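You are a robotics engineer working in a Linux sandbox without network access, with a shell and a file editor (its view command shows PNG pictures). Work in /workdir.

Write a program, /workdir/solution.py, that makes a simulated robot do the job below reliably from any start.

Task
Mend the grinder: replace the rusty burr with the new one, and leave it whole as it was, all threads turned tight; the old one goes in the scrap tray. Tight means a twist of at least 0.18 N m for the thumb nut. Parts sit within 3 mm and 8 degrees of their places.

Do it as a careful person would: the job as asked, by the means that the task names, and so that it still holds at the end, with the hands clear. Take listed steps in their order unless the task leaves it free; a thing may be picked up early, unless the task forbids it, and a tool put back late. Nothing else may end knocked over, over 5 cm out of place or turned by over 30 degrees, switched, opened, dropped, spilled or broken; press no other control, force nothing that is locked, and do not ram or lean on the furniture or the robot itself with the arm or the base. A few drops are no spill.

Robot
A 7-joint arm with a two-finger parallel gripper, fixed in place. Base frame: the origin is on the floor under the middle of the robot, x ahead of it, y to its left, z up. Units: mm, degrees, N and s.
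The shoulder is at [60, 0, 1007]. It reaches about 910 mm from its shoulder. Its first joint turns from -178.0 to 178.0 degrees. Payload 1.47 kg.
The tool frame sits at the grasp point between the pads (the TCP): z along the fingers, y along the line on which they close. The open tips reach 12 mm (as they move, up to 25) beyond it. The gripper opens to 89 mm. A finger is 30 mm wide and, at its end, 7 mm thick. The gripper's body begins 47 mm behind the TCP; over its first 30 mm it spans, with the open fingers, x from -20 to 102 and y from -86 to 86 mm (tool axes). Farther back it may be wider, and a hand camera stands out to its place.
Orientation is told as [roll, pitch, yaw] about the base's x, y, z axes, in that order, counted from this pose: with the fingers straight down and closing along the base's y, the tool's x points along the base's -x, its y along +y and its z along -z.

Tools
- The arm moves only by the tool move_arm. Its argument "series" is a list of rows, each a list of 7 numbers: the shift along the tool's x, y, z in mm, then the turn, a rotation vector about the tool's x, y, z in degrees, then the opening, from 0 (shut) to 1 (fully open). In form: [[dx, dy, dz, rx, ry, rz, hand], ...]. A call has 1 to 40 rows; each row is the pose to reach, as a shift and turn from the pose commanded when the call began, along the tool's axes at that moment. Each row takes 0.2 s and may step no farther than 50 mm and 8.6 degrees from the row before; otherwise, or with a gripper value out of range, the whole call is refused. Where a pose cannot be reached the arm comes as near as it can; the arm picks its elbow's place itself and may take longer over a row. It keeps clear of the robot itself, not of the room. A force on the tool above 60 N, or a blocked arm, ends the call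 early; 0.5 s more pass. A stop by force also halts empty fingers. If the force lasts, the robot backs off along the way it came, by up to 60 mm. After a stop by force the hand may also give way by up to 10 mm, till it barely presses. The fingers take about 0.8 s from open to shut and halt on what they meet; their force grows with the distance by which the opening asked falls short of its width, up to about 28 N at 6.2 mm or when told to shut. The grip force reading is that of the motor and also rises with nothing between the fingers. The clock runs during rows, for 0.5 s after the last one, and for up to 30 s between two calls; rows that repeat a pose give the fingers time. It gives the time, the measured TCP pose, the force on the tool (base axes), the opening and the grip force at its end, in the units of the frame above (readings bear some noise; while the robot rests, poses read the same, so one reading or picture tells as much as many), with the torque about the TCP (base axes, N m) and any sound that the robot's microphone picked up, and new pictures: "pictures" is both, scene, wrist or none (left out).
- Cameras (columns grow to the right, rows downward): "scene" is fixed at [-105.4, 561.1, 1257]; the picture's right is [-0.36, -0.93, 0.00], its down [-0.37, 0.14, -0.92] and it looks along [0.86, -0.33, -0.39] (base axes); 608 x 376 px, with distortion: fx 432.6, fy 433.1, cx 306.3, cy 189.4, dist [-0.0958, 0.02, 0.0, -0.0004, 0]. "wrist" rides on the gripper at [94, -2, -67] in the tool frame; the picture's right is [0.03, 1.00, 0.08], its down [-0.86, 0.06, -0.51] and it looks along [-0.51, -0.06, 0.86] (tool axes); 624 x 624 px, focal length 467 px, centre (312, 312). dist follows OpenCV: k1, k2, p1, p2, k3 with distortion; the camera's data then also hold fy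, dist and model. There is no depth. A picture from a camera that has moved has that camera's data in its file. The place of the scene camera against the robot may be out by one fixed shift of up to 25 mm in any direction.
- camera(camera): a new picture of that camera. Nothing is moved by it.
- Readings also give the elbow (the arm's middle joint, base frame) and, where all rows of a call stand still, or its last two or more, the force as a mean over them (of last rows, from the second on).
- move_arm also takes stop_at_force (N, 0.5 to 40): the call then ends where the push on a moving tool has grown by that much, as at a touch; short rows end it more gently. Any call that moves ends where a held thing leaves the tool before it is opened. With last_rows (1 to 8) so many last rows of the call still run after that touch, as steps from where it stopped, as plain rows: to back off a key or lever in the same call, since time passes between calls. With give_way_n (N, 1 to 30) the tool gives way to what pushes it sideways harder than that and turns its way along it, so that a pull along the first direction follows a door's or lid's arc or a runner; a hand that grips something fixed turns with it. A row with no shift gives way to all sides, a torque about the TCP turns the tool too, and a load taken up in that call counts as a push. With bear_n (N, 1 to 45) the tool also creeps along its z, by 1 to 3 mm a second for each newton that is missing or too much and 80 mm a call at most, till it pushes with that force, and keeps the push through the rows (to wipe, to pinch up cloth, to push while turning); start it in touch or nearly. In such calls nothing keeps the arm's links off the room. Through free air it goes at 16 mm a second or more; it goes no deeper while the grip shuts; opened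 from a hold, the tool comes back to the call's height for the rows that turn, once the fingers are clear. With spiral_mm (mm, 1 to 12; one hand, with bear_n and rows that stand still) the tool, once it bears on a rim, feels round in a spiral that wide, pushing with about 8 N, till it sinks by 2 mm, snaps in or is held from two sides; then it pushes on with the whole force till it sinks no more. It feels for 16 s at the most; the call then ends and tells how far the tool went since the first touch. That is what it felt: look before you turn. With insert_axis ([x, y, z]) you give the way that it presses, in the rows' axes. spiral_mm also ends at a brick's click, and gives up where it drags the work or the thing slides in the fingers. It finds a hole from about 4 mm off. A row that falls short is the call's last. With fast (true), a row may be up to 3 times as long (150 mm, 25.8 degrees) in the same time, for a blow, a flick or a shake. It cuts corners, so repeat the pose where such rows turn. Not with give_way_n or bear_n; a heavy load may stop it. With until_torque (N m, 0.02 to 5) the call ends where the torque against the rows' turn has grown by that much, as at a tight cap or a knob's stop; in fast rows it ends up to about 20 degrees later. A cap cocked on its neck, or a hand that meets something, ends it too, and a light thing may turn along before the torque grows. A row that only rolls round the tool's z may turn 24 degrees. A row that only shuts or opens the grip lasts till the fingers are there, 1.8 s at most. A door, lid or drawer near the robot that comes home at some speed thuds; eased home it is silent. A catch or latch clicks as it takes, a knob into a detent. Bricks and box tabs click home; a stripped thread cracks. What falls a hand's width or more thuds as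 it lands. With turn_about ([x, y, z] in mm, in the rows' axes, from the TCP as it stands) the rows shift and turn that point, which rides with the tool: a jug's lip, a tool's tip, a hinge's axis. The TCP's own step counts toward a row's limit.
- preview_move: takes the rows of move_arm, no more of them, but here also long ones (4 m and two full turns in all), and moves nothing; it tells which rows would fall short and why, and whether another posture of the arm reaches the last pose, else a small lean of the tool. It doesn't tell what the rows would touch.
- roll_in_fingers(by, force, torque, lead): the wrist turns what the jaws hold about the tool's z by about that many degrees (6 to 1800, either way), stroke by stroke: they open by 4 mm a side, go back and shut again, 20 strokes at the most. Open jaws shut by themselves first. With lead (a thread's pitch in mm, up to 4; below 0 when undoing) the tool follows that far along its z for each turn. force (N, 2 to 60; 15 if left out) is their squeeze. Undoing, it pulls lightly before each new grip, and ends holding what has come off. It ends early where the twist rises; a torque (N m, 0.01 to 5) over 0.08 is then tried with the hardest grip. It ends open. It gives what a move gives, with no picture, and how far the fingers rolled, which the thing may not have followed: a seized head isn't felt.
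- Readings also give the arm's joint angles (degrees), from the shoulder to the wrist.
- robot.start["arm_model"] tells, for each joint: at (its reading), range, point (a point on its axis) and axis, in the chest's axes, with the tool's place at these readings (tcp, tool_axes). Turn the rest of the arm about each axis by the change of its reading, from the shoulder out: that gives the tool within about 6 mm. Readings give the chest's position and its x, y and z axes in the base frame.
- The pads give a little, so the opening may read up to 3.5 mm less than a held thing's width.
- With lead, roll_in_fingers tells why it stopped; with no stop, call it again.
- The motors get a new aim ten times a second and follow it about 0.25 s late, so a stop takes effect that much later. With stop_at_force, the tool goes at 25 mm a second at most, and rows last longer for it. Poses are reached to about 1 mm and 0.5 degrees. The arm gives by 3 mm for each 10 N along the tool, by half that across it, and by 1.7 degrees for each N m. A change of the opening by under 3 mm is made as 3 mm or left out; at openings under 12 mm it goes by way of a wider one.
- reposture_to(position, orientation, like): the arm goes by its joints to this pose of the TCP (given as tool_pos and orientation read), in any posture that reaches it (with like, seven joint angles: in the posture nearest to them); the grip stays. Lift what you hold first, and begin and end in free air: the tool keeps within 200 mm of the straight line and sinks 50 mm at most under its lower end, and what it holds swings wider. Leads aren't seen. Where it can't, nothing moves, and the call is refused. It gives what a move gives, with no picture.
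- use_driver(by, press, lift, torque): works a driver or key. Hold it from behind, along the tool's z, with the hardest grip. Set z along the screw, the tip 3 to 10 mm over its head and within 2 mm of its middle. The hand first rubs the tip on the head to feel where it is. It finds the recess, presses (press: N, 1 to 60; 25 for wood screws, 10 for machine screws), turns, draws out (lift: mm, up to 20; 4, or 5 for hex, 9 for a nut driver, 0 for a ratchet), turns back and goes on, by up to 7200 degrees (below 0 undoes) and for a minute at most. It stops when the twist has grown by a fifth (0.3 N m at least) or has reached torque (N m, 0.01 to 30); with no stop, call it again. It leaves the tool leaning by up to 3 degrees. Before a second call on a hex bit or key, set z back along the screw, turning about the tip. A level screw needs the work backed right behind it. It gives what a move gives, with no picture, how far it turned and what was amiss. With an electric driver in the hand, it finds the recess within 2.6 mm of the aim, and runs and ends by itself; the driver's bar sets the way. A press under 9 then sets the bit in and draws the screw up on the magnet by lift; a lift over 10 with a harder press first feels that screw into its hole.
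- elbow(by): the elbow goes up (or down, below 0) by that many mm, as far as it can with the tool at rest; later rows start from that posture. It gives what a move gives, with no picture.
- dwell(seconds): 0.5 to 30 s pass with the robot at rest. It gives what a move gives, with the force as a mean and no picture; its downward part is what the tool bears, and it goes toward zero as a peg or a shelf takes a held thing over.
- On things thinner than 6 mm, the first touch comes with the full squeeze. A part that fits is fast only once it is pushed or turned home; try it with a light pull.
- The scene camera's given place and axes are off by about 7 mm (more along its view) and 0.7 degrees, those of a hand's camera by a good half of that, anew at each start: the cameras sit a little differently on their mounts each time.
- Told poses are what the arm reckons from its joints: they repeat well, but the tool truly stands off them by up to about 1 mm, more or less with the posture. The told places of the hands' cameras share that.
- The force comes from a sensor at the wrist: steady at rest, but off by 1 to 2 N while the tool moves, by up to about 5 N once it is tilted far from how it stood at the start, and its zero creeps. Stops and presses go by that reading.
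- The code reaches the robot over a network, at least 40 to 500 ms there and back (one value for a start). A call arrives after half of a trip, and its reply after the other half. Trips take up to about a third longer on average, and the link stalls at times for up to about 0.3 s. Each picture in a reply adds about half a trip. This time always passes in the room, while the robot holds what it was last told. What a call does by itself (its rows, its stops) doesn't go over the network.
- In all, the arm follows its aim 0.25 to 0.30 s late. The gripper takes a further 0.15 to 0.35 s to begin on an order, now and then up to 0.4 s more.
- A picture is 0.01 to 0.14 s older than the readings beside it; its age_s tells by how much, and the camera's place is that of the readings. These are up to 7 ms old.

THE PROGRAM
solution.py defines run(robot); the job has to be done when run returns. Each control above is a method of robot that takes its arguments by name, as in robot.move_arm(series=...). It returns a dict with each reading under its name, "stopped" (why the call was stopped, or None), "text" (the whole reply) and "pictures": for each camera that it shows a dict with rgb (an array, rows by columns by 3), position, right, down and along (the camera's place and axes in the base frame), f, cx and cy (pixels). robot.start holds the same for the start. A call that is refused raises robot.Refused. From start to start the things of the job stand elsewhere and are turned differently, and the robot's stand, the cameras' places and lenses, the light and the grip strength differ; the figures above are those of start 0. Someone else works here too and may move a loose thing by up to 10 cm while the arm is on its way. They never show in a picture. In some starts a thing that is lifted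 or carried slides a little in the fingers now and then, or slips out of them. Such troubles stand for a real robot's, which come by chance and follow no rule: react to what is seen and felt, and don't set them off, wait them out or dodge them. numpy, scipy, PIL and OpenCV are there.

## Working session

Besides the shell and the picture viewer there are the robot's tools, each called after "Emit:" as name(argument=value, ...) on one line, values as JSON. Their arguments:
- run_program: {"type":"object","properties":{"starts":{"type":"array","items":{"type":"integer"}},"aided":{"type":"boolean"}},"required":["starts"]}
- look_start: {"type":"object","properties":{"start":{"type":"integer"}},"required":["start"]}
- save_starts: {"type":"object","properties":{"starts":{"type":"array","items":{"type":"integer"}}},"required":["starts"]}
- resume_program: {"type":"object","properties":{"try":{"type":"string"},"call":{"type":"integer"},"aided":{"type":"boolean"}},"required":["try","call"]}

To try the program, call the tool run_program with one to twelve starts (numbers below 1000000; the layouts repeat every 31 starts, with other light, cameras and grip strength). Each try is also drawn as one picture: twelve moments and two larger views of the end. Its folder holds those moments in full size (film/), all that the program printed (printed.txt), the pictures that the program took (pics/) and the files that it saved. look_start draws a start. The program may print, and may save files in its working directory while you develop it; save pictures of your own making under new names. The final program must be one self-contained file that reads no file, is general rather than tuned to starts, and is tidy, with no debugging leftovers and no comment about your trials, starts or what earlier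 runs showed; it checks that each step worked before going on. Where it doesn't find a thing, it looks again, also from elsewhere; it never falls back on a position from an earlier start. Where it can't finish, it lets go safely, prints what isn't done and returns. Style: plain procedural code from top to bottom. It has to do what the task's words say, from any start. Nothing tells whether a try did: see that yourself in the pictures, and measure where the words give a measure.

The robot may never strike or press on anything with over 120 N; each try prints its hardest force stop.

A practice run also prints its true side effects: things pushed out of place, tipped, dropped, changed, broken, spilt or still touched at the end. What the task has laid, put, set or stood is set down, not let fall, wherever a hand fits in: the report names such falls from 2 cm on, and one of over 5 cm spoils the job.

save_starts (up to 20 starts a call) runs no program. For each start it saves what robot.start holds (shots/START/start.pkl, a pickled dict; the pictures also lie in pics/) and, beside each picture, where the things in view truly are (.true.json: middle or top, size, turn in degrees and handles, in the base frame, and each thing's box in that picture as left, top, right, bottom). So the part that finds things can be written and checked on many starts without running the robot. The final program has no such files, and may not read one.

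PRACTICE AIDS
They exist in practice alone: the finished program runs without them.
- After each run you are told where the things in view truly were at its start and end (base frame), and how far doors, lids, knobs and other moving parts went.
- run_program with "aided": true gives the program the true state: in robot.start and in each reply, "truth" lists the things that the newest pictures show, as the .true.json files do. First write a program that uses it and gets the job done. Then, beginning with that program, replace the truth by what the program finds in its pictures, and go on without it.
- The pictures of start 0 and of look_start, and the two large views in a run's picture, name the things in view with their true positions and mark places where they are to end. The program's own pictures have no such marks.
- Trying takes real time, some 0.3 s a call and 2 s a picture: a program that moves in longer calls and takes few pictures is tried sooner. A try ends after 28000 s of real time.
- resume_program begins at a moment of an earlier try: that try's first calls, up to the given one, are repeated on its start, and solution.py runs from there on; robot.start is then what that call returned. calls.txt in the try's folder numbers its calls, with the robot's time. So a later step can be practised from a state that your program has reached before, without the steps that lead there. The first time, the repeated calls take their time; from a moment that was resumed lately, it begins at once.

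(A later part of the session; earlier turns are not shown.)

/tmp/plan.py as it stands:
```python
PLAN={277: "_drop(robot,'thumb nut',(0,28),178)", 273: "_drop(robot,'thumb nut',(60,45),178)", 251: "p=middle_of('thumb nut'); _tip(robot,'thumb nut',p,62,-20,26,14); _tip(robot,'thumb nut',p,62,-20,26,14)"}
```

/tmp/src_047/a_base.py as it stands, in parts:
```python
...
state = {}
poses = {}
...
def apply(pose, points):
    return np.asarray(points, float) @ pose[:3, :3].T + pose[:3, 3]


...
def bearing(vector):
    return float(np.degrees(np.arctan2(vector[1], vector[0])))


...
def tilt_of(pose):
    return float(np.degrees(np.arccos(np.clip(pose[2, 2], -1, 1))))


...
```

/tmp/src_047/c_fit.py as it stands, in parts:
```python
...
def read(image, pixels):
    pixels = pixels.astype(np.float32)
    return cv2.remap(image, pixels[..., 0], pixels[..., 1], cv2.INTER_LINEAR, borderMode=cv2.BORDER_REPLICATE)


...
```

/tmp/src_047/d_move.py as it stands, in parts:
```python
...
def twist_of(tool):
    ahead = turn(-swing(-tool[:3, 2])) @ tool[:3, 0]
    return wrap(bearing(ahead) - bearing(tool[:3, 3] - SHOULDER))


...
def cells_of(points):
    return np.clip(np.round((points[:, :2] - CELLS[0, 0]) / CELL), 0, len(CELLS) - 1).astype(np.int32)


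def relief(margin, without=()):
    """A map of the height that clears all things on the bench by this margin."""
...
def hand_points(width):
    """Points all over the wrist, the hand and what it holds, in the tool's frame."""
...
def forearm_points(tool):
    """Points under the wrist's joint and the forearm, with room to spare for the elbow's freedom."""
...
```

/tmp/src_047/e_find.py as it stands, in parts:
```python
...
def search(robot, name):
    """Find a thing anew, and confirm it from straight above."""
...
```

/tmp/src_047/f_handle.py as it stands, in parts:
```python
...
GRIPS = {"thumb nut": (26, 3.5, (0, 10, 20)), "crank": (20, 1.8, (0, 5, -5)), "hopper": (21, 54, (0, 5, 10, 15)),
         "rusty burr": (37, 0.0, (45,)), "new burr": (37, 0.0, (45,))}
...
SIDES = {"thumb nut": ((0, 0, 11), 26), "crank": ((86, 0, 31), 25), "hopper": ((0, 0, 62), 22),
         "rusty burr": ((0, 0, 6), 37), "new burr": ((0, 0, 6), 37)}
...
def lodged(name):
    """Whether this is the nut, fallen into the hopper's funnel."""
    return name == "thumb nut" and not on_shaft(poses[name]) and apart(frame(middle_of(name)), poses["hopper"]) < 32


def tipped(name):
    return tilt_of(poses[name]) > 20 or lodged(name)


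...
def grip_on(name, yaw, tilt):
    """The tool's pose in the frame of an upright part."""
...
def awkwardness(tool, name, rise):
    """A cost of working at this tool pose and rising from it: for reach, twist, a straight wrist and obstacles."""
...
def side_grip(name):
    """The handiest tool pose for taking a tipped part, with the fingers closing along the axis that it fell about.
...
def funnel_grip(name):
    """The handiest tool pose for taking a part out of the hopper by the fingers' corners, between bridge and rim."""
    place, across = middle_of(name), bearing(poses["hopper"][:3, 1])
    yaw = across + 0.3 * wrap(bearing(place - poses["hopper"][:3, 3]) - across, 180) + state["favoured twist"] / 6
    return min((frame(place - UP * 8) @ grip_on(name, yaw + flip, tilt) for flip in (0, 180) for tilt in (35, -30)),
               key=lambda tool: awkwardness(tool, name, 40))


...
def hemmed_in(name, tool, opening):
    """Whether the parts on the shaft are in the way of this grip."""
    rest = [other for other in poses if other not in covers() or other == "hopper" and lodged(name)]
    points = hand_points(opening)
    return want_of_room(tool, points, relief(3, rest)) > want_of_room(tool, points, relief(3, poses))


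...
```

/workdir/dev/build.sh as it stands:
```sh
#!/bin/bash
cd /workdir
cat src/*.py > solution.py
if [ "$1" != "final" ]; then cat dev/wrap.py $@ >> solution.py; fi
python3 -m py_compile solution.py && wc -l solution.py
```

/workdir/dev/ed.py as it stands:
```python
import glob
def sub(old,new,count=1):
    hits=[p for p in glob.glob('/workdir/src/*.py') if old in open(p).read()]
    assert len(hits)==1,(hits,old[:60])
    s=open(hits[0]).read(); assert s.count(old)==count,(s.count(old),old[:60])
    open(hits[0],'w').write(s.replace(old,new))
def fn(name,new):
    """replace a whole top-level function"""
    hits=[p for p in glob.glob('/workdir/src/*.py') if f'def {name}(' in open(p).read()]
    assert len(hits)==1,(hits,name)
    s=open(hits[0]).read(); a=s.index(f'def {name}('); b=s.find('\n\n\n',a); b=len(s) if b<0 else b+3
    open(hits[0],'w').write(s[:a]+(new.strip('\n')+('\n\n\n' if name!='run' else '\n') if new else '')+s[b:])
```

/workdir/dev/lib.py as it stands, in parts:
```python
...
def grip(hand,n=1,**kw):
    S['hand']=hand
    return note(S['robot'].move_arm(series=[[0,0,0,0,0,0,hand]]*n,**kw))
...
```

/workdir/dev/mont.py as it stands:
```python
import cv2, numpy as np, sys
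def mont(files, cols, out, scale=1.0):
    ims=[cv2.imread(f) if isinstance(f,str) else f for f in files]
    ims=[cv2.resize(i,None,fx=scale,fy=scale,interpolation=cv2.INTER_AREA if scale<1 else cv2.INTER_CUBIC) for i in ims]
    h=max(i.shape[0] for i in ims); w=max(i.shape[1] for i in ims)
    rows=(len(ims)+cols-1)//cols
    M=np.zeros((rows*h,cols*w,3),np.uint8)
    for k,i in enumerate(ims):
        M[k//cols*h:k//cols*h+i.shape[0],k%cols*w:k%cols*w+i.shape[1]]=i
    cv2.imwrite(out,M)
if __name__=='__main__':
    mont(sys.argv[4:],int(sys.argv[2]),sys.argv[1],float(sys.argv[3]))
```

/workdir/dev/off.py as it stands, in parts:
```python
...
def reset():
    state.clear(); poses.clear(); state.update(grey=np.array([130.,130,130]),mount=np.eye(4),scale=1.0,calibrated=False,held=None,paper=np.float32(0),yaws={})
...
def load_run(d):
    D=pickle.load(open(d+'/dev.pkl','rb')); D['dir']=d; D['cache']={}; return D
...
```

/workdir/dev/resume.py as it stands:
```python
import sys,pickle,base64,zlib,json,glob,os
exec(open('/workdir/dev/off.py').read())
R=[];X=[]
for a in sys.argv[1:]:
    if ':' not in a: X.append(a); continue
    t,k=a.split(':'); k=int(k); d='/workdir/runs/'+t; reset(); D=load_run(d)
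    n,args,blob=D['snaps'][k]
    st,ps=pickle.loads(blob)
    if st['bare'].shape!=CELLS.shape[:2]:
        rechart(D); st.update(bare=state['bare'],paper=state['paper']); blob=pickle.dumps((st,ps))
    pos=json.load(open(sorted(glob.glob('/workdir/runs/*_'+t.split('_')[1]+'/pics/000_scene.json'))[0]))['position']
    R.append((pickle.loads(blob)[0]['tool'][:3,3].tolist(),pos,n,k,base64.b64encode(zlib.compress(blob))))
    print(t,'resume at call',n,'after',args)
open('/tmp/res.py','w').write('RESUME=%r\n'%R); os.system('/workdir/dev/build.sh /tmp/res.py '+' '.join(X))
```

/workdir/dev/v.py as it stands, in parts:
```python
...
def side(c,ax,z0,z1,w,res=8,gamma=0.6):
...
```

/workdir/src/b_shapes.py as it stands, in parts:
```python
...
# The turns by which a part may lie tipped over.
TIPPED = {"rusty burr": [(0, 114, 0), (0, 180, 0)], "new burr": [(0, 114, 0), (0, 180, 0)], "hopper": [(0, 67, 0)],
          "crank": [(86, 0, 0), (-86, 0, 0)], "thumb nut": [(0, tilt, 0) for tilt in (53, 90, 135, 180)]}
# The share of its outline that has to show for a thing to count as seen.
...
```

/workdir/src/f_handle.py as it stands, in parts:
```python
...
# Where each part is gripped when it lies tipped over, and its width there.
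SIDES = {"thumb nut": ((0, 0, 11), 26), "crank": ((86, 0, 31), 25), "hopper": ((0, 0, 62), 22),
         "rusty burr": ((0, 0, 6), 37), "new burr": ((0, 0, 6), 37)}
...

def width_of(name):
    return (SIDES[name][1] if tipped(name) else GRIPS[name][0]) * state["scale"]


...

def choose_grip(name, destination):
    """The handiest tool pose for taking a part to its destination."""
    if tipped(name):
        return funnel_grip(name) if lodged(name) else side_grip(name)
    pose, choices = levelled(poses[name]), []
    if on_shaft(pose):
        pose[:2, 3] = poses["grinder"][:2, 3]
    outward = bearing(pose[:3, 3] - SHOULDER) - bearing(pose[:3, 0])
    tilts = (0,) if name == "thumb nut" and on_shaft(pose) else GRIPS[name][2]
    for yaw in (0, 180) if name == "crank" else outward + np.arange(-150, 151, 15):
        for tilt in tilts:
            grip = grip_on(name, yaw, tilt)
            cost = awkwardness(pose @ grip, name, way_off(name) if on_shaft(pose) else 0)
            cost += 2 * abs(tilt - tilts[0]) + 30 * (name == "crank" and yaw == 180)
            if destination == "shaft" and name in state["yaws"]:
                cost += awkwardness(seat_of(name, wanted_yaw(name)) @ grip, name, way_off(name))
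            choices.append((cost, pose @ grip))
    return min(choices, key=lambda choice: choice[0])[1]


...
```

Emit:
run_program(starts=[43,44,45,46,47,48,49,50,51,52,53,54], aided=true)

```text
start 43: the program ran to its end; ended at 682 s after 410 calls; force stops 0; side effects: none; picture: runs/047_start43/film.png
truly, at the start (base frame, mm): coffee grinder middle [553.0, 329.0, 832.0], turned 13.0 degrees; new burr middle [374.0, 423.0, 760.0], turned 100.0 degrees; hopper middle [552.0, 333.0, 860.0], turned 13.0 degrees; crank middle [595.0, 343.0, 913.0], turned 13.0 degrees; thumb nut middle [552.0, 333.0, 915.0], turned 13.0 degrees; rusty burr middle [552.0, 333.0, 840.0], turned 13.0 degrees; mill scrap top [729.0, 44.0, 751.0], turned -36.0 degrees
truly, at the end (base frame, mm): coffee grinder middle [553.0, 329.0, 832.0], turned 13.0 degrees; new burr middle [552.0, 333.0, 840.0], turned 96.0 degrees; hopper middle [552.0, 333.0, 860.0], turned 13.0 degrees; crank middle [595.0, 343.0, 913.0], turned 13.0 degrees; thumb nut middle [552.0, 333.0, 915.0], turned -67.0 degrees; rusty burr middle [727.0, 46.0, 764.0], turned 101.0 degrees; mill scrap top [729.0, 44.0, 751.0], turned -36.0 degrees; leaflet middle [758.0, 559.0, 882.0], turned -30.0 degrees
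The thumb nut is tightened to 0.32 N m.
The grinder is mended.

start 44: the program ran to its end; ended at 772 s after 406 calls; force stops 0; side effects: none; picture: runs/047_start44/film.png
truly, at the start (base frame, mm): coffee grinder middle [454.0, 574.0, 824.0], turned -61.0 degrees; new burr middle [179.0, 610.0, 752.0], turned -156.0 degrees; hopper middle [457.0, 575.0, 851.0], turned -61.0 degrees; crank middle [479.0, 535.0, 902.0], turned -61.0 degrees; thumb nut middle [457.0, 575.0, 908.0], turned -99.0 degrees; mill scrap top [626.0, 219.0, 743.0], turned -45.0 degrees
truly, at the end (base frame, mm): coffee grinder middle [455.0, 574.0, 824.0], turned -62.0 degrees; new burr middle [458.0, 577.0, 832.0], turned 177.0 degrees; hopper middle [458.0, 577.0, 851.0], turned -61.0 degrees; crank middle [479.0, 537.0, 905.0], turned -63.0 degrees; thumb nut middle [458.0, 576.0, 906.0], turned 58.0 degrees; rusty burr middle [627.0, 219.0, 756.0], turned 24.0 degrees; mill scrap top [626.0, 219.0, 743.0], turned -45.0 degrees; leaflet middle [667.0, 741.0, 875.0], turned -38.0 degrees
The thumb nut is tightened to 0.29 N m.
The grinder is mended.

start 45: the program ran to its end; ended at 503 s after 293 calls; force stops 0; side effects: mill burr on the floor; picture: runs/047_start45/film.png
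truly, at the start (base frame, mm): coffee grinder middle [501.0, 431.0, 825.0], turned 14.0 degrees; new burr middle [284.0, 476.0, 752.0], turned 81.0 degrees; hopper middle [500.0, 435.0, 852.0], turned 14.0 degrees; crank middle [543.0, 446.0, 906.0], turned 14.0 degrees; thumb nut middle [500.0, 435.0, 908.0], turned 14.0 degrees; mill scrap top [776.0, 167.0, 743.0], turned -30.0 degrees
truly, at the end (base frame, mm): coffee grinder middle [501.0, 432.0, 825.0], turned 14.0 degrees; new burr middle [-28.0, 400.0, 14.0], turned -133.0 degrees; hopper middle [596.0, 272.0, 772.0], turned 12.0 degrees; crank middle [365.0, 589.0, 760.0], turned 18.0 degrees; thumb nut middle [212.0, 594.0, 752.0], turned 43.0 degrees; rusty burr middle [776.0, 168.0, 756.0], turned 105.0 degrees; mill scrap top [776.0, 167.0, 743.0], turned -30.0 degrees
Trying again: the new burr slipped out of the fingers.
Giving up: the new burr is nowhere to be seen.
Not done: new burr to the shaft, hopper to the shaft, crank to the shaft, thumb nut to the shaft, tighten the thumb nut, last look.

start 46: the program ran to its end; ended at 910 s after 442 calls; force stops 0; side effects: none; picture: runs/047_start46/film.png
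truly, at the start (base frame, mm): coffee grinder middle [526.0, 397.0, 820.0], turned -38.0 degrees; new burr middle [433.0, 315.0, 753.0], turned -179.0 degrees; hopper middle [528.0, 400.0, 845.0], turned -38.0 degrees; crank middle [561.0, 375.0, 896.0], turned -38.0 degrees; thumb nut middle [528.0, 400.0, 897.0], turned -38.0 degrees; mill scrap top [787.0, 116.0, 744.0], turned -36.0 degrees
truly, at the end (base frame, mm): coffee grinder middle [527.0, 399.0, 820.0], turned -39.0 degrees; new burr middle [530.0, 402.0, 827.0], turned -179.0 degrees; hopper middle [530.0, 402.0, 845.0], turned -39.0 degrees; crank middle [561.0, 375.0, 895.0], turned -40.0 degrees; thumb nut middle [529.0, 402.0, 897.0], turned -30.0 degrees; rusty burr middle [787.0, 115.0, 756.0], turned -70.0 degrees; mill scrap top [788.0, 116.0, 744.0], turned -36.0 degrees; leaflet middle [807.0, 557.0, 867.0], turned -42.0 degrees
The thumb nut is tightened to 0.28 N m.
The grinder is mended.

start 47: the program ran to its end; ended at 709 s after 417 calls; force stops 0; side effects: none; picture: runs/047_start47/film.png
truly, at the start (base frame, mm): coffee grinder middle [597.0, 418.0, 829.0], turned -22.0 degrees; new burr middle [343.0, 451.0, 762.0], turned -123.0 degrees; hopper middle [599.0, 421.0, 855.0], turned -22.0 degrees; crank middle [638.0, 405.0, 902.0], turned -22.0 degrees; thumb nut middle [599.0, 421.0, 908.0], turned 180.0 degrees; rusty burr middle [599.0, 421.0, 836.0], turned -22.0 degrees; mill scrap top [710.0, 116.0, 754.0], turned -52.0 degrees
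truly, at the end (base frame, mm): coffee grinder middle [596.0, 417.0, 829.0], turned -22.0 degrees; new burr middle [597.0, 420.0, 836.0], turned -143.0 degrees; hopper middle [598.0, 420.0, 855.0], turned -23.0 degrees; crank middle [635.0, 402.0, 905.0], turned -26.0 degrees; thumb nut middle [598.0, 420.0, 906.0], turned 63.0 degrees; rusty burr middle [708.0, 115.0, 766.0], turned 70.0 degrees; mill scrap top [710.0, 116.0, 754.0], turned -52.0 degrees; leaflet middle [822.0, 555.0, 886.0], turned -61.0 degrees
The thumb nut is tightened to 0.29 N m.
The grinder is mended.

start 48: the program ran to its end; ended at 615 s after 348 calls; force stops 0; side effects: none; picture: runs/047_start48/film.png
truly, at the start (base frame, mm): coffee grinder middle [518.0, 350.0, 811.0], turned -47.0 degrees; new burr middle [250.0, 440.0, 744.0], turned 142.0 degrees; hopper middle [521.0, 352.0, 836.0], turned -47.0 degrees; crank middle [550.0, 321.0, 884.0], turned -47.0 degrees; thumb nut middle [521.0, 352.0, 889.0], turned 133.0 degrees; mill scrap top [623.0, 134.0, 735.0], turned -41.0 degrees
truly, at the end (base frame, mm): coffee grinder middle [520.0, 349.0, 811.0], turned -47.0 degrees; new burr middle [523.0, 351.0, 818.0], turned 113.0 degrees; hopper middle [416.0, 400.0, 765.0], turned -20.0 degrees; crank middle [269.0, 577.0, 751.0], turned -50.0 degrees; thumb nut middle [341.0, 349.0, 743.0], turned 39.0 degrees; rusty burr middle [623.0, 134.0, 747.0], turned -71.0 degrees; mill scrap top [623.0, 134.0, 735.0], turned -41.0 degrees; leaflet middle [697.0, 562.0, 854.0], turned -50.0 degrees
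Trying again: the hopper slipped out of the fingers.
Trying again: the fingers met something above the hopper.
Trying again: the fingers met something above the hopper.
Trying again: the fingers met something above the hopper.
Trying again: the fingers met something above the hopper.
Trying again: the fingers met something above the hopper.
Trying again: the fingers met something above the hopper.
Trying again: the fingers met something above the hopper.
Trying again: the fingers met something above the hopper.
Trying again: the fingers met something above the hopper.
Trying again: the fingers met something above the hopper.
Giving up: the hopper could not be brought to the shaft.
Not done: hopper to the shaft, crank to the shaft, thumb nut to the shaft, tighten the thumb nut, last look.

start 49: the program ran to its end; ended at 833 s after 458 calls; force stops 0; side effects: none; picture: runs/047_start49/film.png
truly, at the start (base frame, mm): coffee grinder middle [433.0, 417.0, 834.0], turned -1.0 degrees; new burr middle [219.0, 449.0, 760.0], turned -92.0 degrees; hopper middle [433.0, 421.0, 862.0], turned -1.0 degrees; crank middle [480.0, 421.0, 915.0], turned -1.0 degrees; thumb nut middle [433.0, 421.0, 920.0], turned -160.0 degrees; mill scrap top [612.0, 170.0, 751.0], turned -33.0 degrees
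truly, at the end (base frame, mm): coffee grinder middle [430.0, 421.0, 834.0], turned -1.0 degrees; new burr middle [431.0, 425.0, 842.0], turned -114.0 degrees; hopper middle [431.0, 425.0, 862.0], turned -1.0 degrees; crank middle [476.0, 423.0, 917.0], turned -3.0 degrees; thumb nut middle [430.0, 425.0, 919.0], turned -81.0 degrees; rusty burr middle [611.0, 169.0, 764.0], turned -32.0 degrees; mill scrap top [612.0, 170.0, 751.0], turned -33.0 degrees; leaflet middle [728.0, 556.0, 876.0], turned -41.0 degrees
Trying again: the fingers missed the thumb nut.
The thumb nut is tightened to 0.34 N m.
The grinder is mended.

start 50: the program ran to its end; ended at 880 s after 444 calls; force stops 0; side effects: none; picture: runs/047_start50/film.png
truly, at the start (base frame, mm): coffee grinder middle [472.0, 396.0, 828.0], turned -40.0 degrees; new burr middle [321.0, 427.0, 758.0], turned -35.0 degrees; hopper middle [475.0, 399.0, 855.0], turned -40.0 degrees; crank middle [509.0, 371.0, 905.0], turned -40.0 degrees; thumb nut middle [475.0, 399.0, 909.0], turned -3.0 degrees; mill scrap top [672.0, 83.0, 749.0], turned -43.0 degrees; scrap tray middle [672.0, 83.0, 757.0], turned -43.0 degrees
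truly, at the end (base frame, mm): coffee grinder middle [435.0, 360.0, 828.0], turned -42.0 degrees; new burr middle [438.0, 364.0, 836.0], turned 69.0 degrees; hopper middle [438.0, 364.0, 855.0], turned -43.0 degrees; crank middle [468.0, 333.0, 907.0], turned -44.0 degrees; thumb nut middle [438.0, 363.0, 908.0], turned -62.0 degrees; rusty burr middle [673.0, 83.0, 762.0], turned 43.0 degrees; mill scrap top [672.0, 83.0, 749.0], turned -43.0 degrees
Trying again: something is in the way of the thumb nut.
The thumb nut is tightened to 0.28 N m.
The grinder is mended.

start 51: the program ran to its end; ended at 869 s after 457 calls; force stops 0; side effects: none; picture: runs/047_start51/film.png
truly, at the start (base frame, mm): coffee grinder middle [615.0, 209.0, 816.0], turned 5.0 degrees; new burr middle [420.0, 470.0, 750.0], turned 130.0 degrees; hopper middle [615.0, 212.0, 842.0], turned 5.0 degrees; crank middle [656.0, 216.0, 891.0], turned 5.0 degrees; thumb nut middle [615.0, 212.0, 893.0], turned 128.0 degrees; rusty burr middle [615.0, 212.0, 824.0], turned 5.0 degrees; mill scrap top [775.0, -2.0, 742.0], turned -49.0 degrees
truly, at the end (base frame, mm): coffee grinder middle [615.0, 210.0, 816.0], turned 5.0 degrees; new burr middle [615.0, 214.0, 824.0], turned 99.0 degrees; hopper middle [615.0, 214.0, 842.0], turned 5.0 degrees; crank middle [656.0, 214.0, 891.0], turned 1.0 degrees; thumb nut middle [615.0, 214.0, 893.0], turned 24.0 degrees; rusty burr middle [773.0, -2.0, 754.0], turned -17.0 degrees; mill scrap top [775.0, -2.0, 742.0], turned -49.0 degrees; scrap tray middle [775.0, -2.0, 750.0], turned -49.0 degrees
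The thumb nut is tightened to 0.33 N m.
The grinder is mended.

start 52: the program ran to its end; ended at 794 s after 459 calls; force stops 0; side effects: none; picture: runs/047_start52/film.png
truly, at the start (base frame, mm): coffee grinder middle [489.0, 451.0, 824.0], turned -6.0 degrees; new burr middle [307.0, 623.0, 753.0], turned 73.0 degrees; hopper middle [490.0, 455.0, 851.0], turned -6.0 degrees; crank middle [533.0, 450.0, 904.0], turned -6.0 degrees; thumb nut middle [490.0, 455.0, 905.0], turned -6.0 degrees; rusty burr middle [490.0, 455.0, 832.0], turned -6.0 degrees; mill scrap top [729.0, 228.0, 744.0], turned -24.0 degrees
truly, at the end (base frame, mm): coffee grinder middle [492.0, 451.0, 824.0], turned -6.0 degrees; new burr middle [492.0, 454.0, 832.0], turned 52.0 degrees; hopper middle [492.0, 455.0, 851.0], turned -7.0 degrees; crank middle [535.0, 449.0, 904.0], turned -7.0 degrees; thumb nut middle [492.0, 455.0, 905.0], turned 84.0 degrees; rusty burr middle [729.0, 227.0, 757.0], turned -33.0 degrees; mill scrap top [729.0, 228.0, 744.0], turned -24.0 degrees; leaflet middle [681.0, 713.0, 879.0], turned -41.0 degrees
The thumb nut is tightened to 0.29 N m.
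The grinder is mended.

start 53: the program ran to its end; ended at 1026 s after 523 calls; force stops 0; side effects: none; picture: runs/047_start53/film.png
truly, at the start (base frame, mm): coffee grinder middle [363.0, 513.0, 823.0], turned -37.0 degrees; new burr middle [404.0, 317.0, 747.0], turned -2.0 degrees; hopper middle [366.0, 516.0, 852.0], turned -37.0 degrees; crank middle [403.0, 488.0, 909.0], turned -37.0 degrees; thumb nut middle [366.0, 516.0, 910.0], turned -37.0 degrees; mill scrap top [629.0, 122.0, 738.0], turned -32.0 degrees; scrap tray middle [629.0, 122.0, 746.0], turned -32.0 degrees
truly, at the end (base frame, mm): coffee grinder middle [363.0, 512.0, 823.0], turned -37.0 degrees; new burr middle [366.0, 515.0, 831.0], turned 0.0 degrees; hopper middle [366.0, 516.0, 852.0], turned -37.0 degrees; crank middle [401.0, 485.0, 909.0], turned -40.0 degrees; thumb nut middle [366.0, 515.0, 910.0], turned 43.0 degrees; rusty burr middle [629.0, 123.0, 751.0], turned 36.0 degrees; mill scrap top [629.0, 122.0, 738.0], turned -32.0 degrees
Trying again: the thumb nut slipped out of the fingers.
The thumb nut is tightened to 0.29 N m.
The grinder is mended.

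start 54: the program ran to its end; ended at 807 s after 441 calls; force stops 0; side effects: none; picture: runs/047_start54/film.png
truly, at the start (base frame, mm): coffee grinder middle [609.0, 333.0, 818.0], turned -113.0 degrees; new burr middle [364.0, 436.0, 744.0], turned -65.0 degrees; hopper middle [613.0, 331.0, 846.0], turned -113.0 degrees; crank middle [595.0, 289.0, 901.0], turned -113.0 degrees; thumb nut middle [613.0, 331.0, 903.0], turned 20.0 degrees; rusty burr middle [613.0, 331.0, 826.0], turned -113.0 degrees; mill scrap top [769.0, 54.0, 735.0], turned -54.0 degrees
truly, at the end (base frame, mm): coffee grinder middle [608.0, 335.0, 818.0], turned -112.0 degrees; new burr middle [612.0, 333.0, 826.0], turned -89.0 degrees; hopper middle [612.0, 334.0, 846.0], turned -112.0 degrees; crank middle [593.0, 292.0, 901.0], turned -115.0 degrees; thumb nut middle [612.0, 333.0, 903.0], turned 58.0 degrees; rusty burr middle [768.0, 55.0, 748.0], turned -139.0 degrees; mill scrap top [769.0, 54.0, 735.0], turned -54.0 degrees
The thumb nut is tightened to 0.36 N m.
The grinder is mended.
```

```bash
cd /workdir && d=runs/047_start45; grep -n "transfer new burr" $d/log.txt; sed -n "$(grep -n 'transfer new burr' $d/log.txt | head -1 | cut -d: -f1),+16p" $d/log.txt | cut -c1-170; n=$(grep -n "left the tool" $d/moves.txt | head -1 | cut -d: -f1); sed -n "$((n-8)),$((n+1))p" $d/moves.txt | dev/c 230
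```

```text
89:231   399  > transfer new burr shaft
231   399  > transfer new burr shaft
235   409    track new burr True q0.69 (283.9 475.7 739.1 y6.6 t0.0) TRUE [284.0, 476.0] z739.0 y81.0 t0
240   419    check_lie new burr (283.9 475.7 739.1 y6.6 t0.0) top 0 up 0.73 tipped 0.58 TRUE [284.0, 476.0] z739.0 y81.0 t0
244   428    feel False tool-target [ 0.  -0.5  0.3] F [0.3, 0.1, -0.2]
245   431    feel True tool-target [0.6 0.7 2.2] F [0.3, 0.0, 0.1]
247   434    grasp new burr w 35.9 q0.86 hold [-13.6  -0.4  26.5] [  0.  -45.1   0. ] TRUE [285.0, 477.0] z739.0 y81.0 t0
248   435    feel False tool-target [-0.5 -1.1 -1.3] F [0.5, 0.3, -1.6]
248   435    > thread_on
251   440      SETBACK the new burr slipped out of the fingers
251   440    > free_the_hand
253   443    > search new burr
255   447      spot new burr False  TRUE [-28.0, 400.0] z-14.0 y-133.0 t114
257   450      spot new burr False  TRUE [-28.0, 400.0] z-14.0 y-133.0 t114
259   453      spot new burr False  TRUE [-28.0, 400.0] z-14.0 y-133.0 t114
261   456      spot new burr False  TRUE [-28.0, 400.0] z-14.0 y-133.0 t114
263   458      spot new burr False  TRUE [-28.0, 400.0] z-14.0 y-133.0 t114
265   461      spot new burr False  TRUE [-28.0, 400.0] z-14.0 y-133.0 t114
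243   425 2  [274.3,475.1,803.8] [0.2,45.0,-175.3] F [0.3,0.1,-0.4] T [0.01,-0.01,0.0] w 46.7 J [115,28,-39,125,-55,33,124] 
244   428 12 {'sf': 4} [274.3,474.4,771.3] [0.2,45.0,-175.3] F [0.3,0.1,-0.2] T [0.0,-0.01,0.0] w 46.7 J [114,34,-38,124,-56,29,128] 
245   431 9 {'sf': 3} [274.9,475.6,766.2] [0.2,45.0,-174.9] F [0.3,0.0,0.1] T [0.0,-0.01,-0.03] w 46.7 J [114,34,-38,124,-57,28,128] stopped in row 9: the force on the tool changed by as much as was asked; the commanded pose now l
246   433 2  [274.8,475.8,767.0] [0.0,45.0,-174.9] F [0.3,0.8,2.7] T [-0.06,0.01,-0.02] w 35.9 J [114,34,-38,124,-57,28,128] 
247   434 1 pic [274.8,475.8,767.0] [0.0,45.1,-174.9] F [0.3,0.7,2.6] T [-0.05,0.01,-0.03] w 35.9 J [114,34,-38,124,-57,28,128] 
248   435 5 {'sf': 8} [274.3,474.7,777.7] [0.1,45.0,-174.9] F [0.5,0.3,-1.6] T [-0.01,0.02,-0.02] w 35.9 J [114,32,-38,125,-56,29,127] 
249   437 3  [338.9,464.0,788.2] [-1.1,44.3,178.0] F [0.4,0.1,-1.6] T [0.01,0.02,-0.01] w 35.9 J [106,33,-39,122,-53,28,123] 
250   439 7  [339.0,463.9,950.6] [-0.4,44.3,178.1] F [0.4,0.1,-1.7] T [0.0,0.0,-0.01] w 35.9 J [109,10,-38,120,-50,50,106] 
251   440 7  [462.8,442.8,951.7] [-0.4,44.7,166.5] F [0.3,0.4,-0.5] T [-0.03,-0.02,-0.04] w 0.0 J [97,23,-43,108,-38,46,97] stopped in row 6: the held thing left the tool; the commanded pose is now the measured one
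252   442 2  [462.8,442.6,951.7] [-0.4,44.7,166.4] F [0.3,0.3,-0.3] T [-0.03,0.0,-0.03] w 30.0 J [97,23,-43,108,-38,46,97] 
```

```bash
cd /workdir && d=runs/047_start48; sed -n "$(grep -n 'transfer hopper shaft' $d/log.txt | head -1 | cut -d: -f1),+30p" $d/log.txt | cut -c1-170; n=$(grep -n "left the tool" $d/moves.txt | head -1 | cut -d: -f1); sed -n "$((n-5)),$((n+1))p" $d/moves.txt | dev/c 230
```

```text
201   361  > transfer hopper shaft
203   365    track hopper True q0.62 (416.7 428.2 755.2 y-76.2 t68.1) TRUE [416.0, 400.0] z696.0 y-20.0 t68
211   379    feel True tool-target [ 0.3  0.1 23.2] F [0.7, 0.8, -0.8]
211   379    > free_the_hand
213   382    > search hopper
215   385      spot hopper True (416.9 428.7 755.6 y-97.2 t68.4) TRUE [416.0, 400.0] z696.0 y-20.0 t68
217   388      spot hopper True (416.4 428.6 755.3 y-88.7 t68.1) TRUE [416.0, 400.0] z696.0 y-20.0 t68
219   391    track hopper True q0.63 (416.7 428.5 755.2 y-81.5 t68.1) TRUE [416.0, 400.0] z696.0 y-20.0 t68
225   404    feel True tool-target [ 0.6  0.5 23. ] F [0.5, 0.5, -0.7]
225   404    > free_the_hand
227   406    > search hopper
229   410      spot hopper True (416.7 428.9 755.5 y-82.7 t68.4) TRUE [416.0, 400.0] z696.0 y-20.0 t68
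231   412      spot hopper True (416.5 428.6 755.3 y-94.5 t68.2) TRUE [416.0, 400.0] z696.0 y-20.0 t68
233   415    track hopper True q0.64 (416.5 428.3 755.1 y-100.8 t68.1) TRUE [416.0, 400.0] z696.0 y-20.0 t68
240   430    feel True tool-target [ 0.5  0.7 22.8] F [0.6, 0.6, -0.5]
240   430    > free_the_hand
242   433    > search hopper
244   436      spot hopper True (416.7 428.9 755.5 y-78.1 t68.4) TRUE [416.0, 400.0] z696.0 y-20.0 t68
246   439      spot hopper True (416.6 428.4 755.3 y-75.6 t68.2) TRUE [416.0, 400.0] z696.0 y-20.0 t68
248   442    track hopper True q0.65 (416.5 428.5 755.2 y-77.1 t68.1) TRUE [416.0, 400.0] z696.0 y-20.0 t68
255   455    feel True tool-target [ 0.7  1.  22.1] F [0.2, 0.5, 0.0]
255   455    > free_the_hand
257   458    > search hopper
259   462      spot hopper True (416.4 428.7 755.4 y-94.2 t68.2) TRUE [416.0, 400.0] z696.0 y-20.0 t68
261   464      spot hopper True (416.8 428.6 755.3 y-90.5 t68.1) TRUE [416.0, 400.0] z696.0 y-20.0 t68
263   467    track hopper True q0.64 (416.6 428.6 755.2 y-94.8 t68.1) TRUE [416.0, 400.0] z696.0 y-20.0 t68
271   482    feel True tool-target [-0.2  0.1 22. ] F [0.5, 0.8, -0.1]
271   482    > free_the_hand
273   484    > search hopper
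276   488      spot hopper True (415.7 429.2 755.2 y-94.5 t68.1) TRUE [416.0, 400.0] z696.0 y-20.0 t68
278   491      spot hopper True (416.4 428.5 755.3 y-77.7 t68.2) TRUE [416.0, 400.0] z696.0 y-20.0 t68
131   224 2  [520.5,351.5,880.5] [0.0,0.0,-142.6] F [0.1,0.8,0.1] T [-0.02,0.07,0.0] w 20.3 J [47,26,-12,97,6,57,-4] 
132   224 1 pic [520.5,351.5,880.5] [0.0,0.0,-142.6] F [0.0,1.0,0.0] T [-0.02,0.08,0.0] w 20.3 J [47,26,-12,97,6,57,-4] 
133   231 31 {'sf': 12} [520.4,351.5,972.0] [0.0,0.0,-142.6] F [0.8,0.5,-1.7] T [-0.08,0.12,-0.01] w 20.3 J [47,22,-12,88,4,70,-3] 
134   234 7  [418.9,462.1,976.2] [0.0,0.0,-140.7] F [0.4,0.4,-1.7] T [-0.06,0.06,-0.01] w 20.3 J [57,22,-6,86,2,72,11] 
135   235 6  [418.6,462.3,848.7] [0.0,0.1,-140.7] F [0.4,0.2,0.1] T [-0.04,0.06,0.0] w 14.0 J [58,29,-7,98,4,53,10] 
136   236 2  [417.6,462.2,847.8] [0.0,0.0,-140.7] F [0.2,0.4,-0.1] T [-0.06,0.03,0.0] w 0.0 J [58,29,-7,98,4,53,10] stopped in row 1: the held thing left the tool; the commanded pose is now the measured one
137   237 2  [417.3,462.3,847.6] [0.0,0.0,-140.7] F [0.3,0.3,0.1] T [-0.05,0.04,0.0] w 29.9 J [58,29,-7,98,4,53,10] 
```

View /workdir/runs/047_start45/film.png

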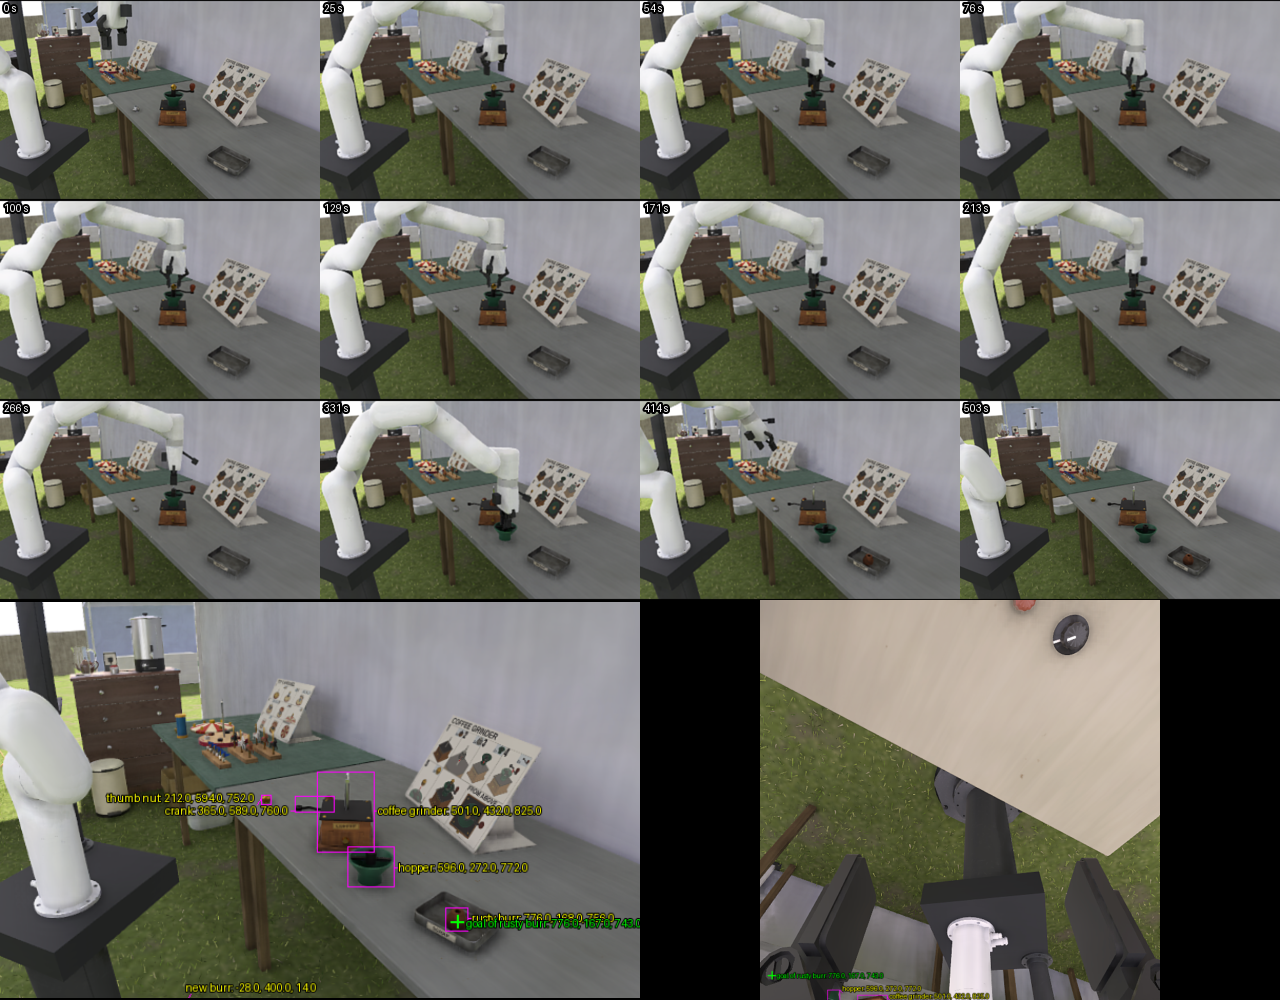

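```bash
cd /workdir && cat > dev/t14.py <<'EOF'
import sys,re,glob,os,numpy as np
for d in sorted(glob.glob('/workdir/runs/*')):
    if not os.path.exists(d+'/moves.txt') or not os.path.exists(d+'/log.txt'): continue
    M=[l for l in open(d+'/moves.txt').read().split('\n') if l]; L=[l for l in open(d+'/log.txt').read().split('\n') if l]
    for i,l in enumerate(L):
        m=re.search(r'SETBACK the (.*) slipped',l)
        if not m or 'SETBACK the' in L[i-1]: continue
        n=int(l.split()[0]); k=[j for j,x in enumerate(M) if int(x.split()[0])==n]
        if not k: continue
        k=k[0]
        P=lambda x:np.array(eval(re.search(r'\} (\[[^]]*\])',x).group(1)))
        g=max(j for j in range(k) if float(re.search(r' w (\S+)',M[j]).group(1))>float(re.search(r' w (\S+)',M[k-2]).group(1))+5)
        dist=sum(np.linalg.norm(P(M[j+1])-P(M[j])) for j in range(g,k))
        t=[x for x in L[i:] if m.group(1) in x and 'TRUE' in x][:1]
        print(d[14:],m.group(1),'t%d d%d'%(int(M[k].split()[1])-int(M[g].split()[1]),dist),P(M[k-1]).round().astype(int),P(M[k]).round().astype(int),t[0][t[0].index('TRUE')+5:] if t else '')
EOF
python3 dev/t14.py; grep -c "left the tool" runs/*/moves.txt | grep -v ":0" | wc -l
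```

```text
014_start13 thumb nut t16 d179 [454 575 951] [381 434 950] [394.0, 448.0] z739.0 y89.0 t0
021_start5 crank t6 d117 [547 408 787] [547 407 890] [546.0, 411.0] z742.0 y-134.0 t87
024_start19 new burr t7 d176 [420 579 784] [420 579 949] [405.0, 533.0] z746.0 y21.0 t0
024_start19 crank t6 d98 [341 508 786] [340 507 872] [360.0, 530.0] z746.0 y58.0 t0
024_start20 hopper t6 d95 [521 383 824] [520 382 908] [525.0, 379.0] z738.0 y22.0 t0
025_start19 thumb nut t18 d352 [655 326 963] [655 325 838] [636.0, 183.0] z741.0 y-21.0 t90
025_start19 new burr t7 d178 [311 426 784] [311 426 951] [255.0, 450.0] z746.0 y179.0 t180
025_start27 crank t12 d398 [ 25 600 934] [ 27 600 793] [-11.0, 594.0] z732.0 y24.0 t83
025_start27 crank t5 d51 [ 16 627 778] [ 15 626 817] [-37.0, 600.0] z708.0 y87.0 t104
026_start19 thumb nut t9 d140 [652 337 908] [646 330 908] [660.0, 329.0] z741.0 y-87.0 t90
026_start19 thumb nut t7 d179 [660 329 785] [658 328 952] [552.0, 369.0] z741.0 y159.0 t90
036_start39 thumb nut t11 d481 [419 445 790] [418 443 884] [400.0, 391.0] z732.0 y100.0 t135
047_start45 new burr t9 d365 [339 464 951] [463 443 952] [-28.0, 400.0] z-14.0 y-133.0 t114
047_start48 hopper t14 d371 [419 462 849] [418 462 848] [416.0, 400.0] z696.0 y-20.0 t68
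047_start53 thumb nut t7 d140 [491 222 775] [441 340 786] [444.0, 326.0] z728.0 y-152.0 t90
13
```

```bash
cd /workdir && d=runs/047_start50; grep -n "SETBACK\|> transfer\|search" $d/log.txt | cut -c1-150; grep "track grinder\|spot grinder" $d/log.txt | awk '{print $1,$3,$5,$(NF-4),$(NF-3)}' | uniq -f1 | head -20; d=runs/047_start49;  grep -n -B6 -A3 "missed" $d/log.txt | cut -c1-150 | head -30;  grep "track grinder\|spot grinder" $d/log.txt | awk '{print $1,$3,$5,$(NF-4),$(NF-3)}' | uniq -f1 | head -20
```

```text
5: 17    41  > transfer thumb nut bench
34:102   194      SETBACK something is in the way of the thumb nut
41:112   213    > search thumb nut
45:118   224  > transfer crank bench
57:142   274  > transfer hopper bench
69:163   321  > transfer rusty burr tray
83:192   387  > transfer new burr shaft
92:212   431      > search grinder
105:246   511  > transfer hopper shaft
118:272   572  > transfer crank shaft
130:295   620  > transfer thumb nut shaft
19 track True [472.0, 396.0]
212 track False [436.0, 359.0]
214 spot True [436.0, 359.0]
218 track True [436.0, 359.0]
246 track True [435.0, 360.0]
19 track True [433.0, 417.0]
51 track True [432.0, 417.0]
59 track True [431.0, 418.0]
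69 track True [430.0, 418.0]
79 track True [429.0, 418.0]
88 track True [429.0, 419.0]
212 track True [429.0, 420.0]
272 track True [430.0, 420.0]
315 track True [429.0, 420.0]
402 track True [430.0, 420.0]
443 track True [430.0, 421.0]
```

```bash
cd /workdir && cat dev/stage.py; d=runs/047_start50; sed -n 30,44p $d/log.txt | cut -c1-170; sed -n 98,104p $d/moves.txt | dev/c 200; d=runs/047_start49; grep -n -B7 -A3 "> free_the_hand" $d/log.txt | cut -c1-150 | head -14
```

```text
# stage.py TRY:snap 'code' ...
import sys,pickle,os
A=sys.argv[1:]; P={}
for t,c in zip(A[::2],A[1::2]):
    d,k=t.split(':'); n=pickle.load(open('/workdir/runs/%s/dev.pkl'%d,'rb'))['snaps'][int(k)][0]; assert n not in P; P[n]=c
open('/tmp/plan.py','w').write('PLAN=%r\n'%P)
os.system('python3 /workdir/dev/resume.py '+' '.join(A[::2])+' /workdir/dev/e3.py /tmp/plan.py')
 97   182    feel False tool-target [-0.1 -0.4  1.3] F [0.4, -0.1, -0.3]
 97   182    > set_down
101   191      check_hold q0.92 hold [ 0.5  0.1 29.3] [-0.3 -0.1  0. ] (655.2 331.2 775.9 y99.2 t0.1) TRUE [655.0, 331.0] z775.0 y89.0 t0
102   194      feel True tool-target [0.2 0.5 4.2] F [0.7, -0.2, 0.7]
102   194      SETBACK something is in the way of the thumb nut
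102   194    > free_the_hand
103   195      feel False tool-target [-0.6 -0.7 -0.1] F [0.5, -0.4, -0.3]
103   195      > set_down
108   204        check_hold q1.00 hold [ 0.3  0.  42.1] [-0.3 -0.1  0. ] (433.3 582.2 763.6 y96.7 t0.1) TRUE [433.0, 583.0] z763.0 y81.0 t0
109   206        feel False tool-target [0.3 0.9 0.2] F [-0.1, -0.6, -0.6]
110   210        feel True tool-target [ 0.4  0.5 13.5] F [0.4, -0.6, 0.9]
112   213    > search thumb nut
114   217      spot thumb nut True (434.3 583.6 744.3 y-6.6 t0.0) TRUE [435.0, 583.0] z746.0 y81.0 t0
116   221      spot thumb nut True (434.0 583.5 744.3 y-3.2 t0.0) TRUE [435.0, 583.0] z746.0 y81.0 t0
118   224    track thumb nut True q1.00 (434.0 583.4 744.3 y-0.1 t0.0) TRUE [435.0, 583.0] z746.0 y81.0 t0
 98   184 1  [474.8,399.4,963.3] [0.1,-0.1,-3.9] F [0.2,0.5,-0.7] T [-0.06,0.05,0.0] w 24.8 J [38,21,8,91,-3,68,-130] 
 99   187 13  [657.3,330.9,965.4] [-0.1,0.2,-75.8] F [0.2,-0.5,-0.2] T [0.09,0.05,0.0] w 24.5 J [31,51,-5,41,4,88,-76] 
100   190 7  [655.6,330.5,804.8] [-0.1,0.2,-75.8] F [0.6,-0.5,-0.6] T [0.09,0.12,0.0] w 24.5 J [32,53,-6,64,5,63,-78] 
101   191 1 pic [655.4,330.6,805.2] [-0.2,0.2,-75.8] F [0.5,-0.3,-0.4] T [0.06,0.09,0.0] w 24.5 J [32,53,-6,64,5,63,-78] 
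102   194 8 {'sf': 4} [656.4,331.0,787.8] [-0.2,0.1,-76.3] F [0.7,-0.2,0.7] T [0.01,0.07,0.0] w 14.7 J [32,55,-5,64,5,61,-77] stopped in row 8: the force on the tool changed by as much as was asked; t
103   195 1 {'sf': 8} [655.8,330.3,789.7] [-0.3,0.1,-76.3] F [0.5,-0.4,-0.3] T [0.06,0.08,0.0] w 14.7 J [32,55,-5,64,5,61,-77] 
104   197 4  [656.1,330.1,880.2] [-0.2,0.1,-76.3] F [0.4,-0.4,-0.6] T [0.09,0.07,0.0] w 14.7 J [32,49,-5,58,4,72,-77] 
113-272   531    track grinder True q0.88 (429.2 424.6 749.0 y-0.1 t0.0) TRUE [430.0, 420.0] z747.0 y0.0 t0
114-272   531    track crank True q0.54 (429.2 424.7 894.6 y-0.0 t2.5) TRUE [477.0, 424.0] z886.0 y0.0 t7
115-272   531  > transfer thumb nut shaft
116-275   536    track thumb nut True q1.00 (611.0 346.4 749.0 y-15.8 t0.0) TRUE [611.0, 346.0] z747.0 y-160.0 t0
117-278   540    check_lie thumb nut (611.0 346.4 749.0 y-15.8 t0.0) top 0 up 1.00 tipped 0.92 TRUE [611.0, 346.0] z747.0 y-160.0 t0
118-281   547    feel False tool-target [-0.6 -0.4 -0.6] F [-0.1, 0.0, 0.6]
119-282   549    feel False tool-target [ 0.5 -0.3  0.3] F [-0.1, 0.1, 0.4]
120:283   550    > free_the_hand
121-285   553    > search thumb nut
122-287   557      spot thumb nut True (525.7 295.0 749.0 y-16.7 t0.0) TRUE [526.0, 295.0] z747.0 y-162.0 t0
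123-289   560      spot thumb nut True (525.3 294.9 749.0 y5.4 t0.0) TRUE [526.0, 295.0] z747.0 y-162.0 t0
--
165-450   821  > last_look
166-452   826    track grinder True q0.87 (430.1 425.9 749.0 y-0.9 t0.0) TRUE [430.0, 421.0] z747.0 y-1.0 t0
```

```bash
cd /workdir && cat dev/e3.py && cat > /tmp/e.py <<'EOF'
exec(open('/workdir/dev/ed.py').read())
sub('"hopper": ((0, 0, 62), 22),','"hopper": ((0, 0, 7), 50),')
sub('"hopper": [(0, 67, 0)],\n          "crank": [(86, 0, 0), (-86, 0, 0)], "thumb nut": [(0, tilt, 0) for tilt in (53, 90, 135, 180)]}',
    '\n          "hopper": [(0, 68, 0), (0, 159, 0)], "crank": [(86, 0, 0), (-86, 0, 0)],\n          "thumb nut": [(0, tilt, 0) for tilt in (53, 90, 135, 180)]}')
sub('(0, 180, 0)], \n','(0, 180, 0)],\n')
fn('width_of','''
def by_its_sides(name):
    """Whether a part has tipped too far for its usual grip. The hub of a hopper on its side can still be reached."""
    return tilt_of(poses[name]) > (110 if name == "hopper" else 20)


def width_of(name):
    return (SIDES[name][1] if by_its_sides(name) else GRIPS[name][0]) * state["scale"]
''')
sub('''def choose_grip(name, destination):
    """The handiest tool pose for taking a part to its destination."""
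    if tipped(name):
        return funnel_grip(name) if lodged(name) else side_grip(name)
''','''def hub_grip(name):
    """The handiest tool pose for taking the hopper by its hub when it lies on its side."""
    skyward = bearing(poses[name][2, :3])
    return min((poses[name] @ grip_on(name, skyward + 180 * (tilt > 0), tilt) for tilt in (45, 55, -22, -12)),
               key=lambda tool: awkwardness(tool, name, 0))


def choose_grip(name, destination):
    """The handiest tool pose for taking a part to its destination."""
    if tipped(name):
        return funnel_grip(name) if lodged(name) else side_grip(name) if by_its_sides(name) else hub_grip(name)
''')
EOF
python3 /tmp/e.py && cat > /tmp/t.py <<'EOF'
exec(open('/workdir/dev/off.py').read())
import pickle
reset(); D=load_run('/workdir/runs/047_start48'); st,ps=pickle.loads(D['snaps'][5][2]); state.update(st); poses.update(ps)
name='hopper'; skyward = bearing(poses[name][2, :3])
for tilt in (45,55,-22,-12):
    t=poses[name] @ grip_on(name, skyward + 180 * (tilt > 0), tilt)
    print(tilt,t[:3,3].round(),t[:3,2].round(2),t[:3,1].round(2),twist_of(t),awkwardness(t,name,0),apply(t,hand_points(35))[:,2].min()-state['bench'],hemmed_in(name,t,35))
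EOF
python3 /tmp/t.py; python3 dev/resume.py 047_start48:5
```

```text
def _tip(robot,name,place,a,b,w,low,to=None):
    old=poses.pop(name)
    def at(p,l): return hand_at(p)@frame(axes=turn((0,l,0)))@frame((3,0,-20))
    p=np.array([*place[:2],state['bench']+low]); state['opening']=w+16
    travel(robot,cleared(shifted(at(p,a),UP*45),w+16)); set_opening(robot,w+16); feel(robot,at(p,a),3); send(robot,[shifted(state['tool'],UP*1)]); set_opening(robot,0)
    move(robot,shifted(at(p,a),UP*45)); move(robot,shifted(at(p,b),UP*45)); feel(robot,shifted(at(p,b),UP*-60),2.5,2)
    set_opening(robot,w+16); move(robot,shifted(state['tool'],UP*80)); state['opening']=FULL_OPENING; poses[name]=old
def _drop(robot,name,offset,height,dest='shaft'):
    """let a part fall from a place given in the grinder's frame (x along the crank)"""
    take(robot,name,dest); place=apply(upright(poses['grinder'][:3,3],wanted_yaw('crank')),(*offset,height))
    pose=upright(place,wanted_yaw(name)) if name in state['yaws'] else handy_pose(place,0)
    travel(robot,holding_at(pose)); state['held']=None; set_opening(robot,state['width']+12); _log('DROPPED',name); let_go(robot)
    try: search(robot,name)
    except Stuck as e: print(e)
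def experiment(robot):
    exec(PLAN[_C['n']]); return True
45 [416. 360. 794.] [ 0.01  0.39 -0.92] [-1.    0.01  0.  ] -136.1226442551758 322.5917928010361 33.232248682629006 False
55 [416. 363. 798.] [ 0.    0.23 -0.97] [-1.    0.01  0.  ] -136.3856951364635 315.5193359855377 38.241683937310654 False
-22 [415. 356. 786.] [ 0.01  0.72 -0.69] [ 1.   -0.01 -0.  ] 44.1852440082711 307.9347945969758 25.666278629527596 False
-12 [416. 357. 785.] [ 0.01  0.83 -0.56] [ 1.   -0.01 -0.  ] 44.09252592970904 303.0777909943723 26.99875127672351 False
1517 solution.py
047_start48 resume at call 201 after ['new burr', 'shaft']
```

```bash
cd /workdir && cat >> /tmp/t.py <<'EOF'
    H=relief(6,['hopper'])
    for nm,P in (('hand',apply(t,hand_points(31))),('fore',forearm_points(t))):
        w=H[tuple(cells_of(P).T)]-P[:,2]; k=np.argmax(w); print('  ',nm,w[k].round(),P[k].round())
print({k:v[:3,3].round() for k,v in poses.items()})
H=relief(6); im=np.dstack([state['bare']*90,np.clip(H-state['bench'],0,255),np.clip(state['paper']-state['bench'],0,255)]).astype(np.uint8)[300:,300:]
cv2.imwrite('/tmp/m.png',cv2.resize(im[::-1,::-1],None,fx=1.5,fy=1.5))
EOF
python3 /tmp/t.py
```

```text
45 [416. 360. 794.] [ 0.01  0.39 -0.92] [-1.    0.01  0.  ] -136.1226442551758 322.5917928010361 33.232248682629006 False
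   hand 45.0 [433. 355. 765.]
   fore -202.0 [340. 332. 959.]
55 [416. 363. 798.] [ 0.    0.23 -0.97] [-1.    0.01  0.  ] -136.3856951364635 315.5193359855377 38.241683937310654 False
   hand 40.0 [433. 354. 770.]
   fore -202.0 [348. 337. 964.]
-22 [415. 356. 786.] [ 0.01  0.72 -0.69] [ 1.   -0.01 -0.  ] 44.1852440082711 307.9347945969758 25.666278629527596 False
   hand 52.0 [439. 363. 758.]
   fore -893.0 [344. 201. 899.]
-12 [416. 357. 785.] [ 0.01  0.83 -0.56] [ 1.   -0.01 -0.  ] 44.09252592970904 303.0777909943723 26.99875127672351 False
   hand 44.0 [446. 355. 769.]
   fore -872.0 [350. 176. 878.]
{'grinder': array([520., 352., 732.]), 'thumb nut': array([341., 348., 732.]), 'crank': array([242., 608., 732.]), 'hopper': array([416., 428., 755.]), 'rusty burr': array([623., 133., 735.]), 'tray': array([624., 134., 732.]), 'new burr': array([520., 352., 804.])}
```

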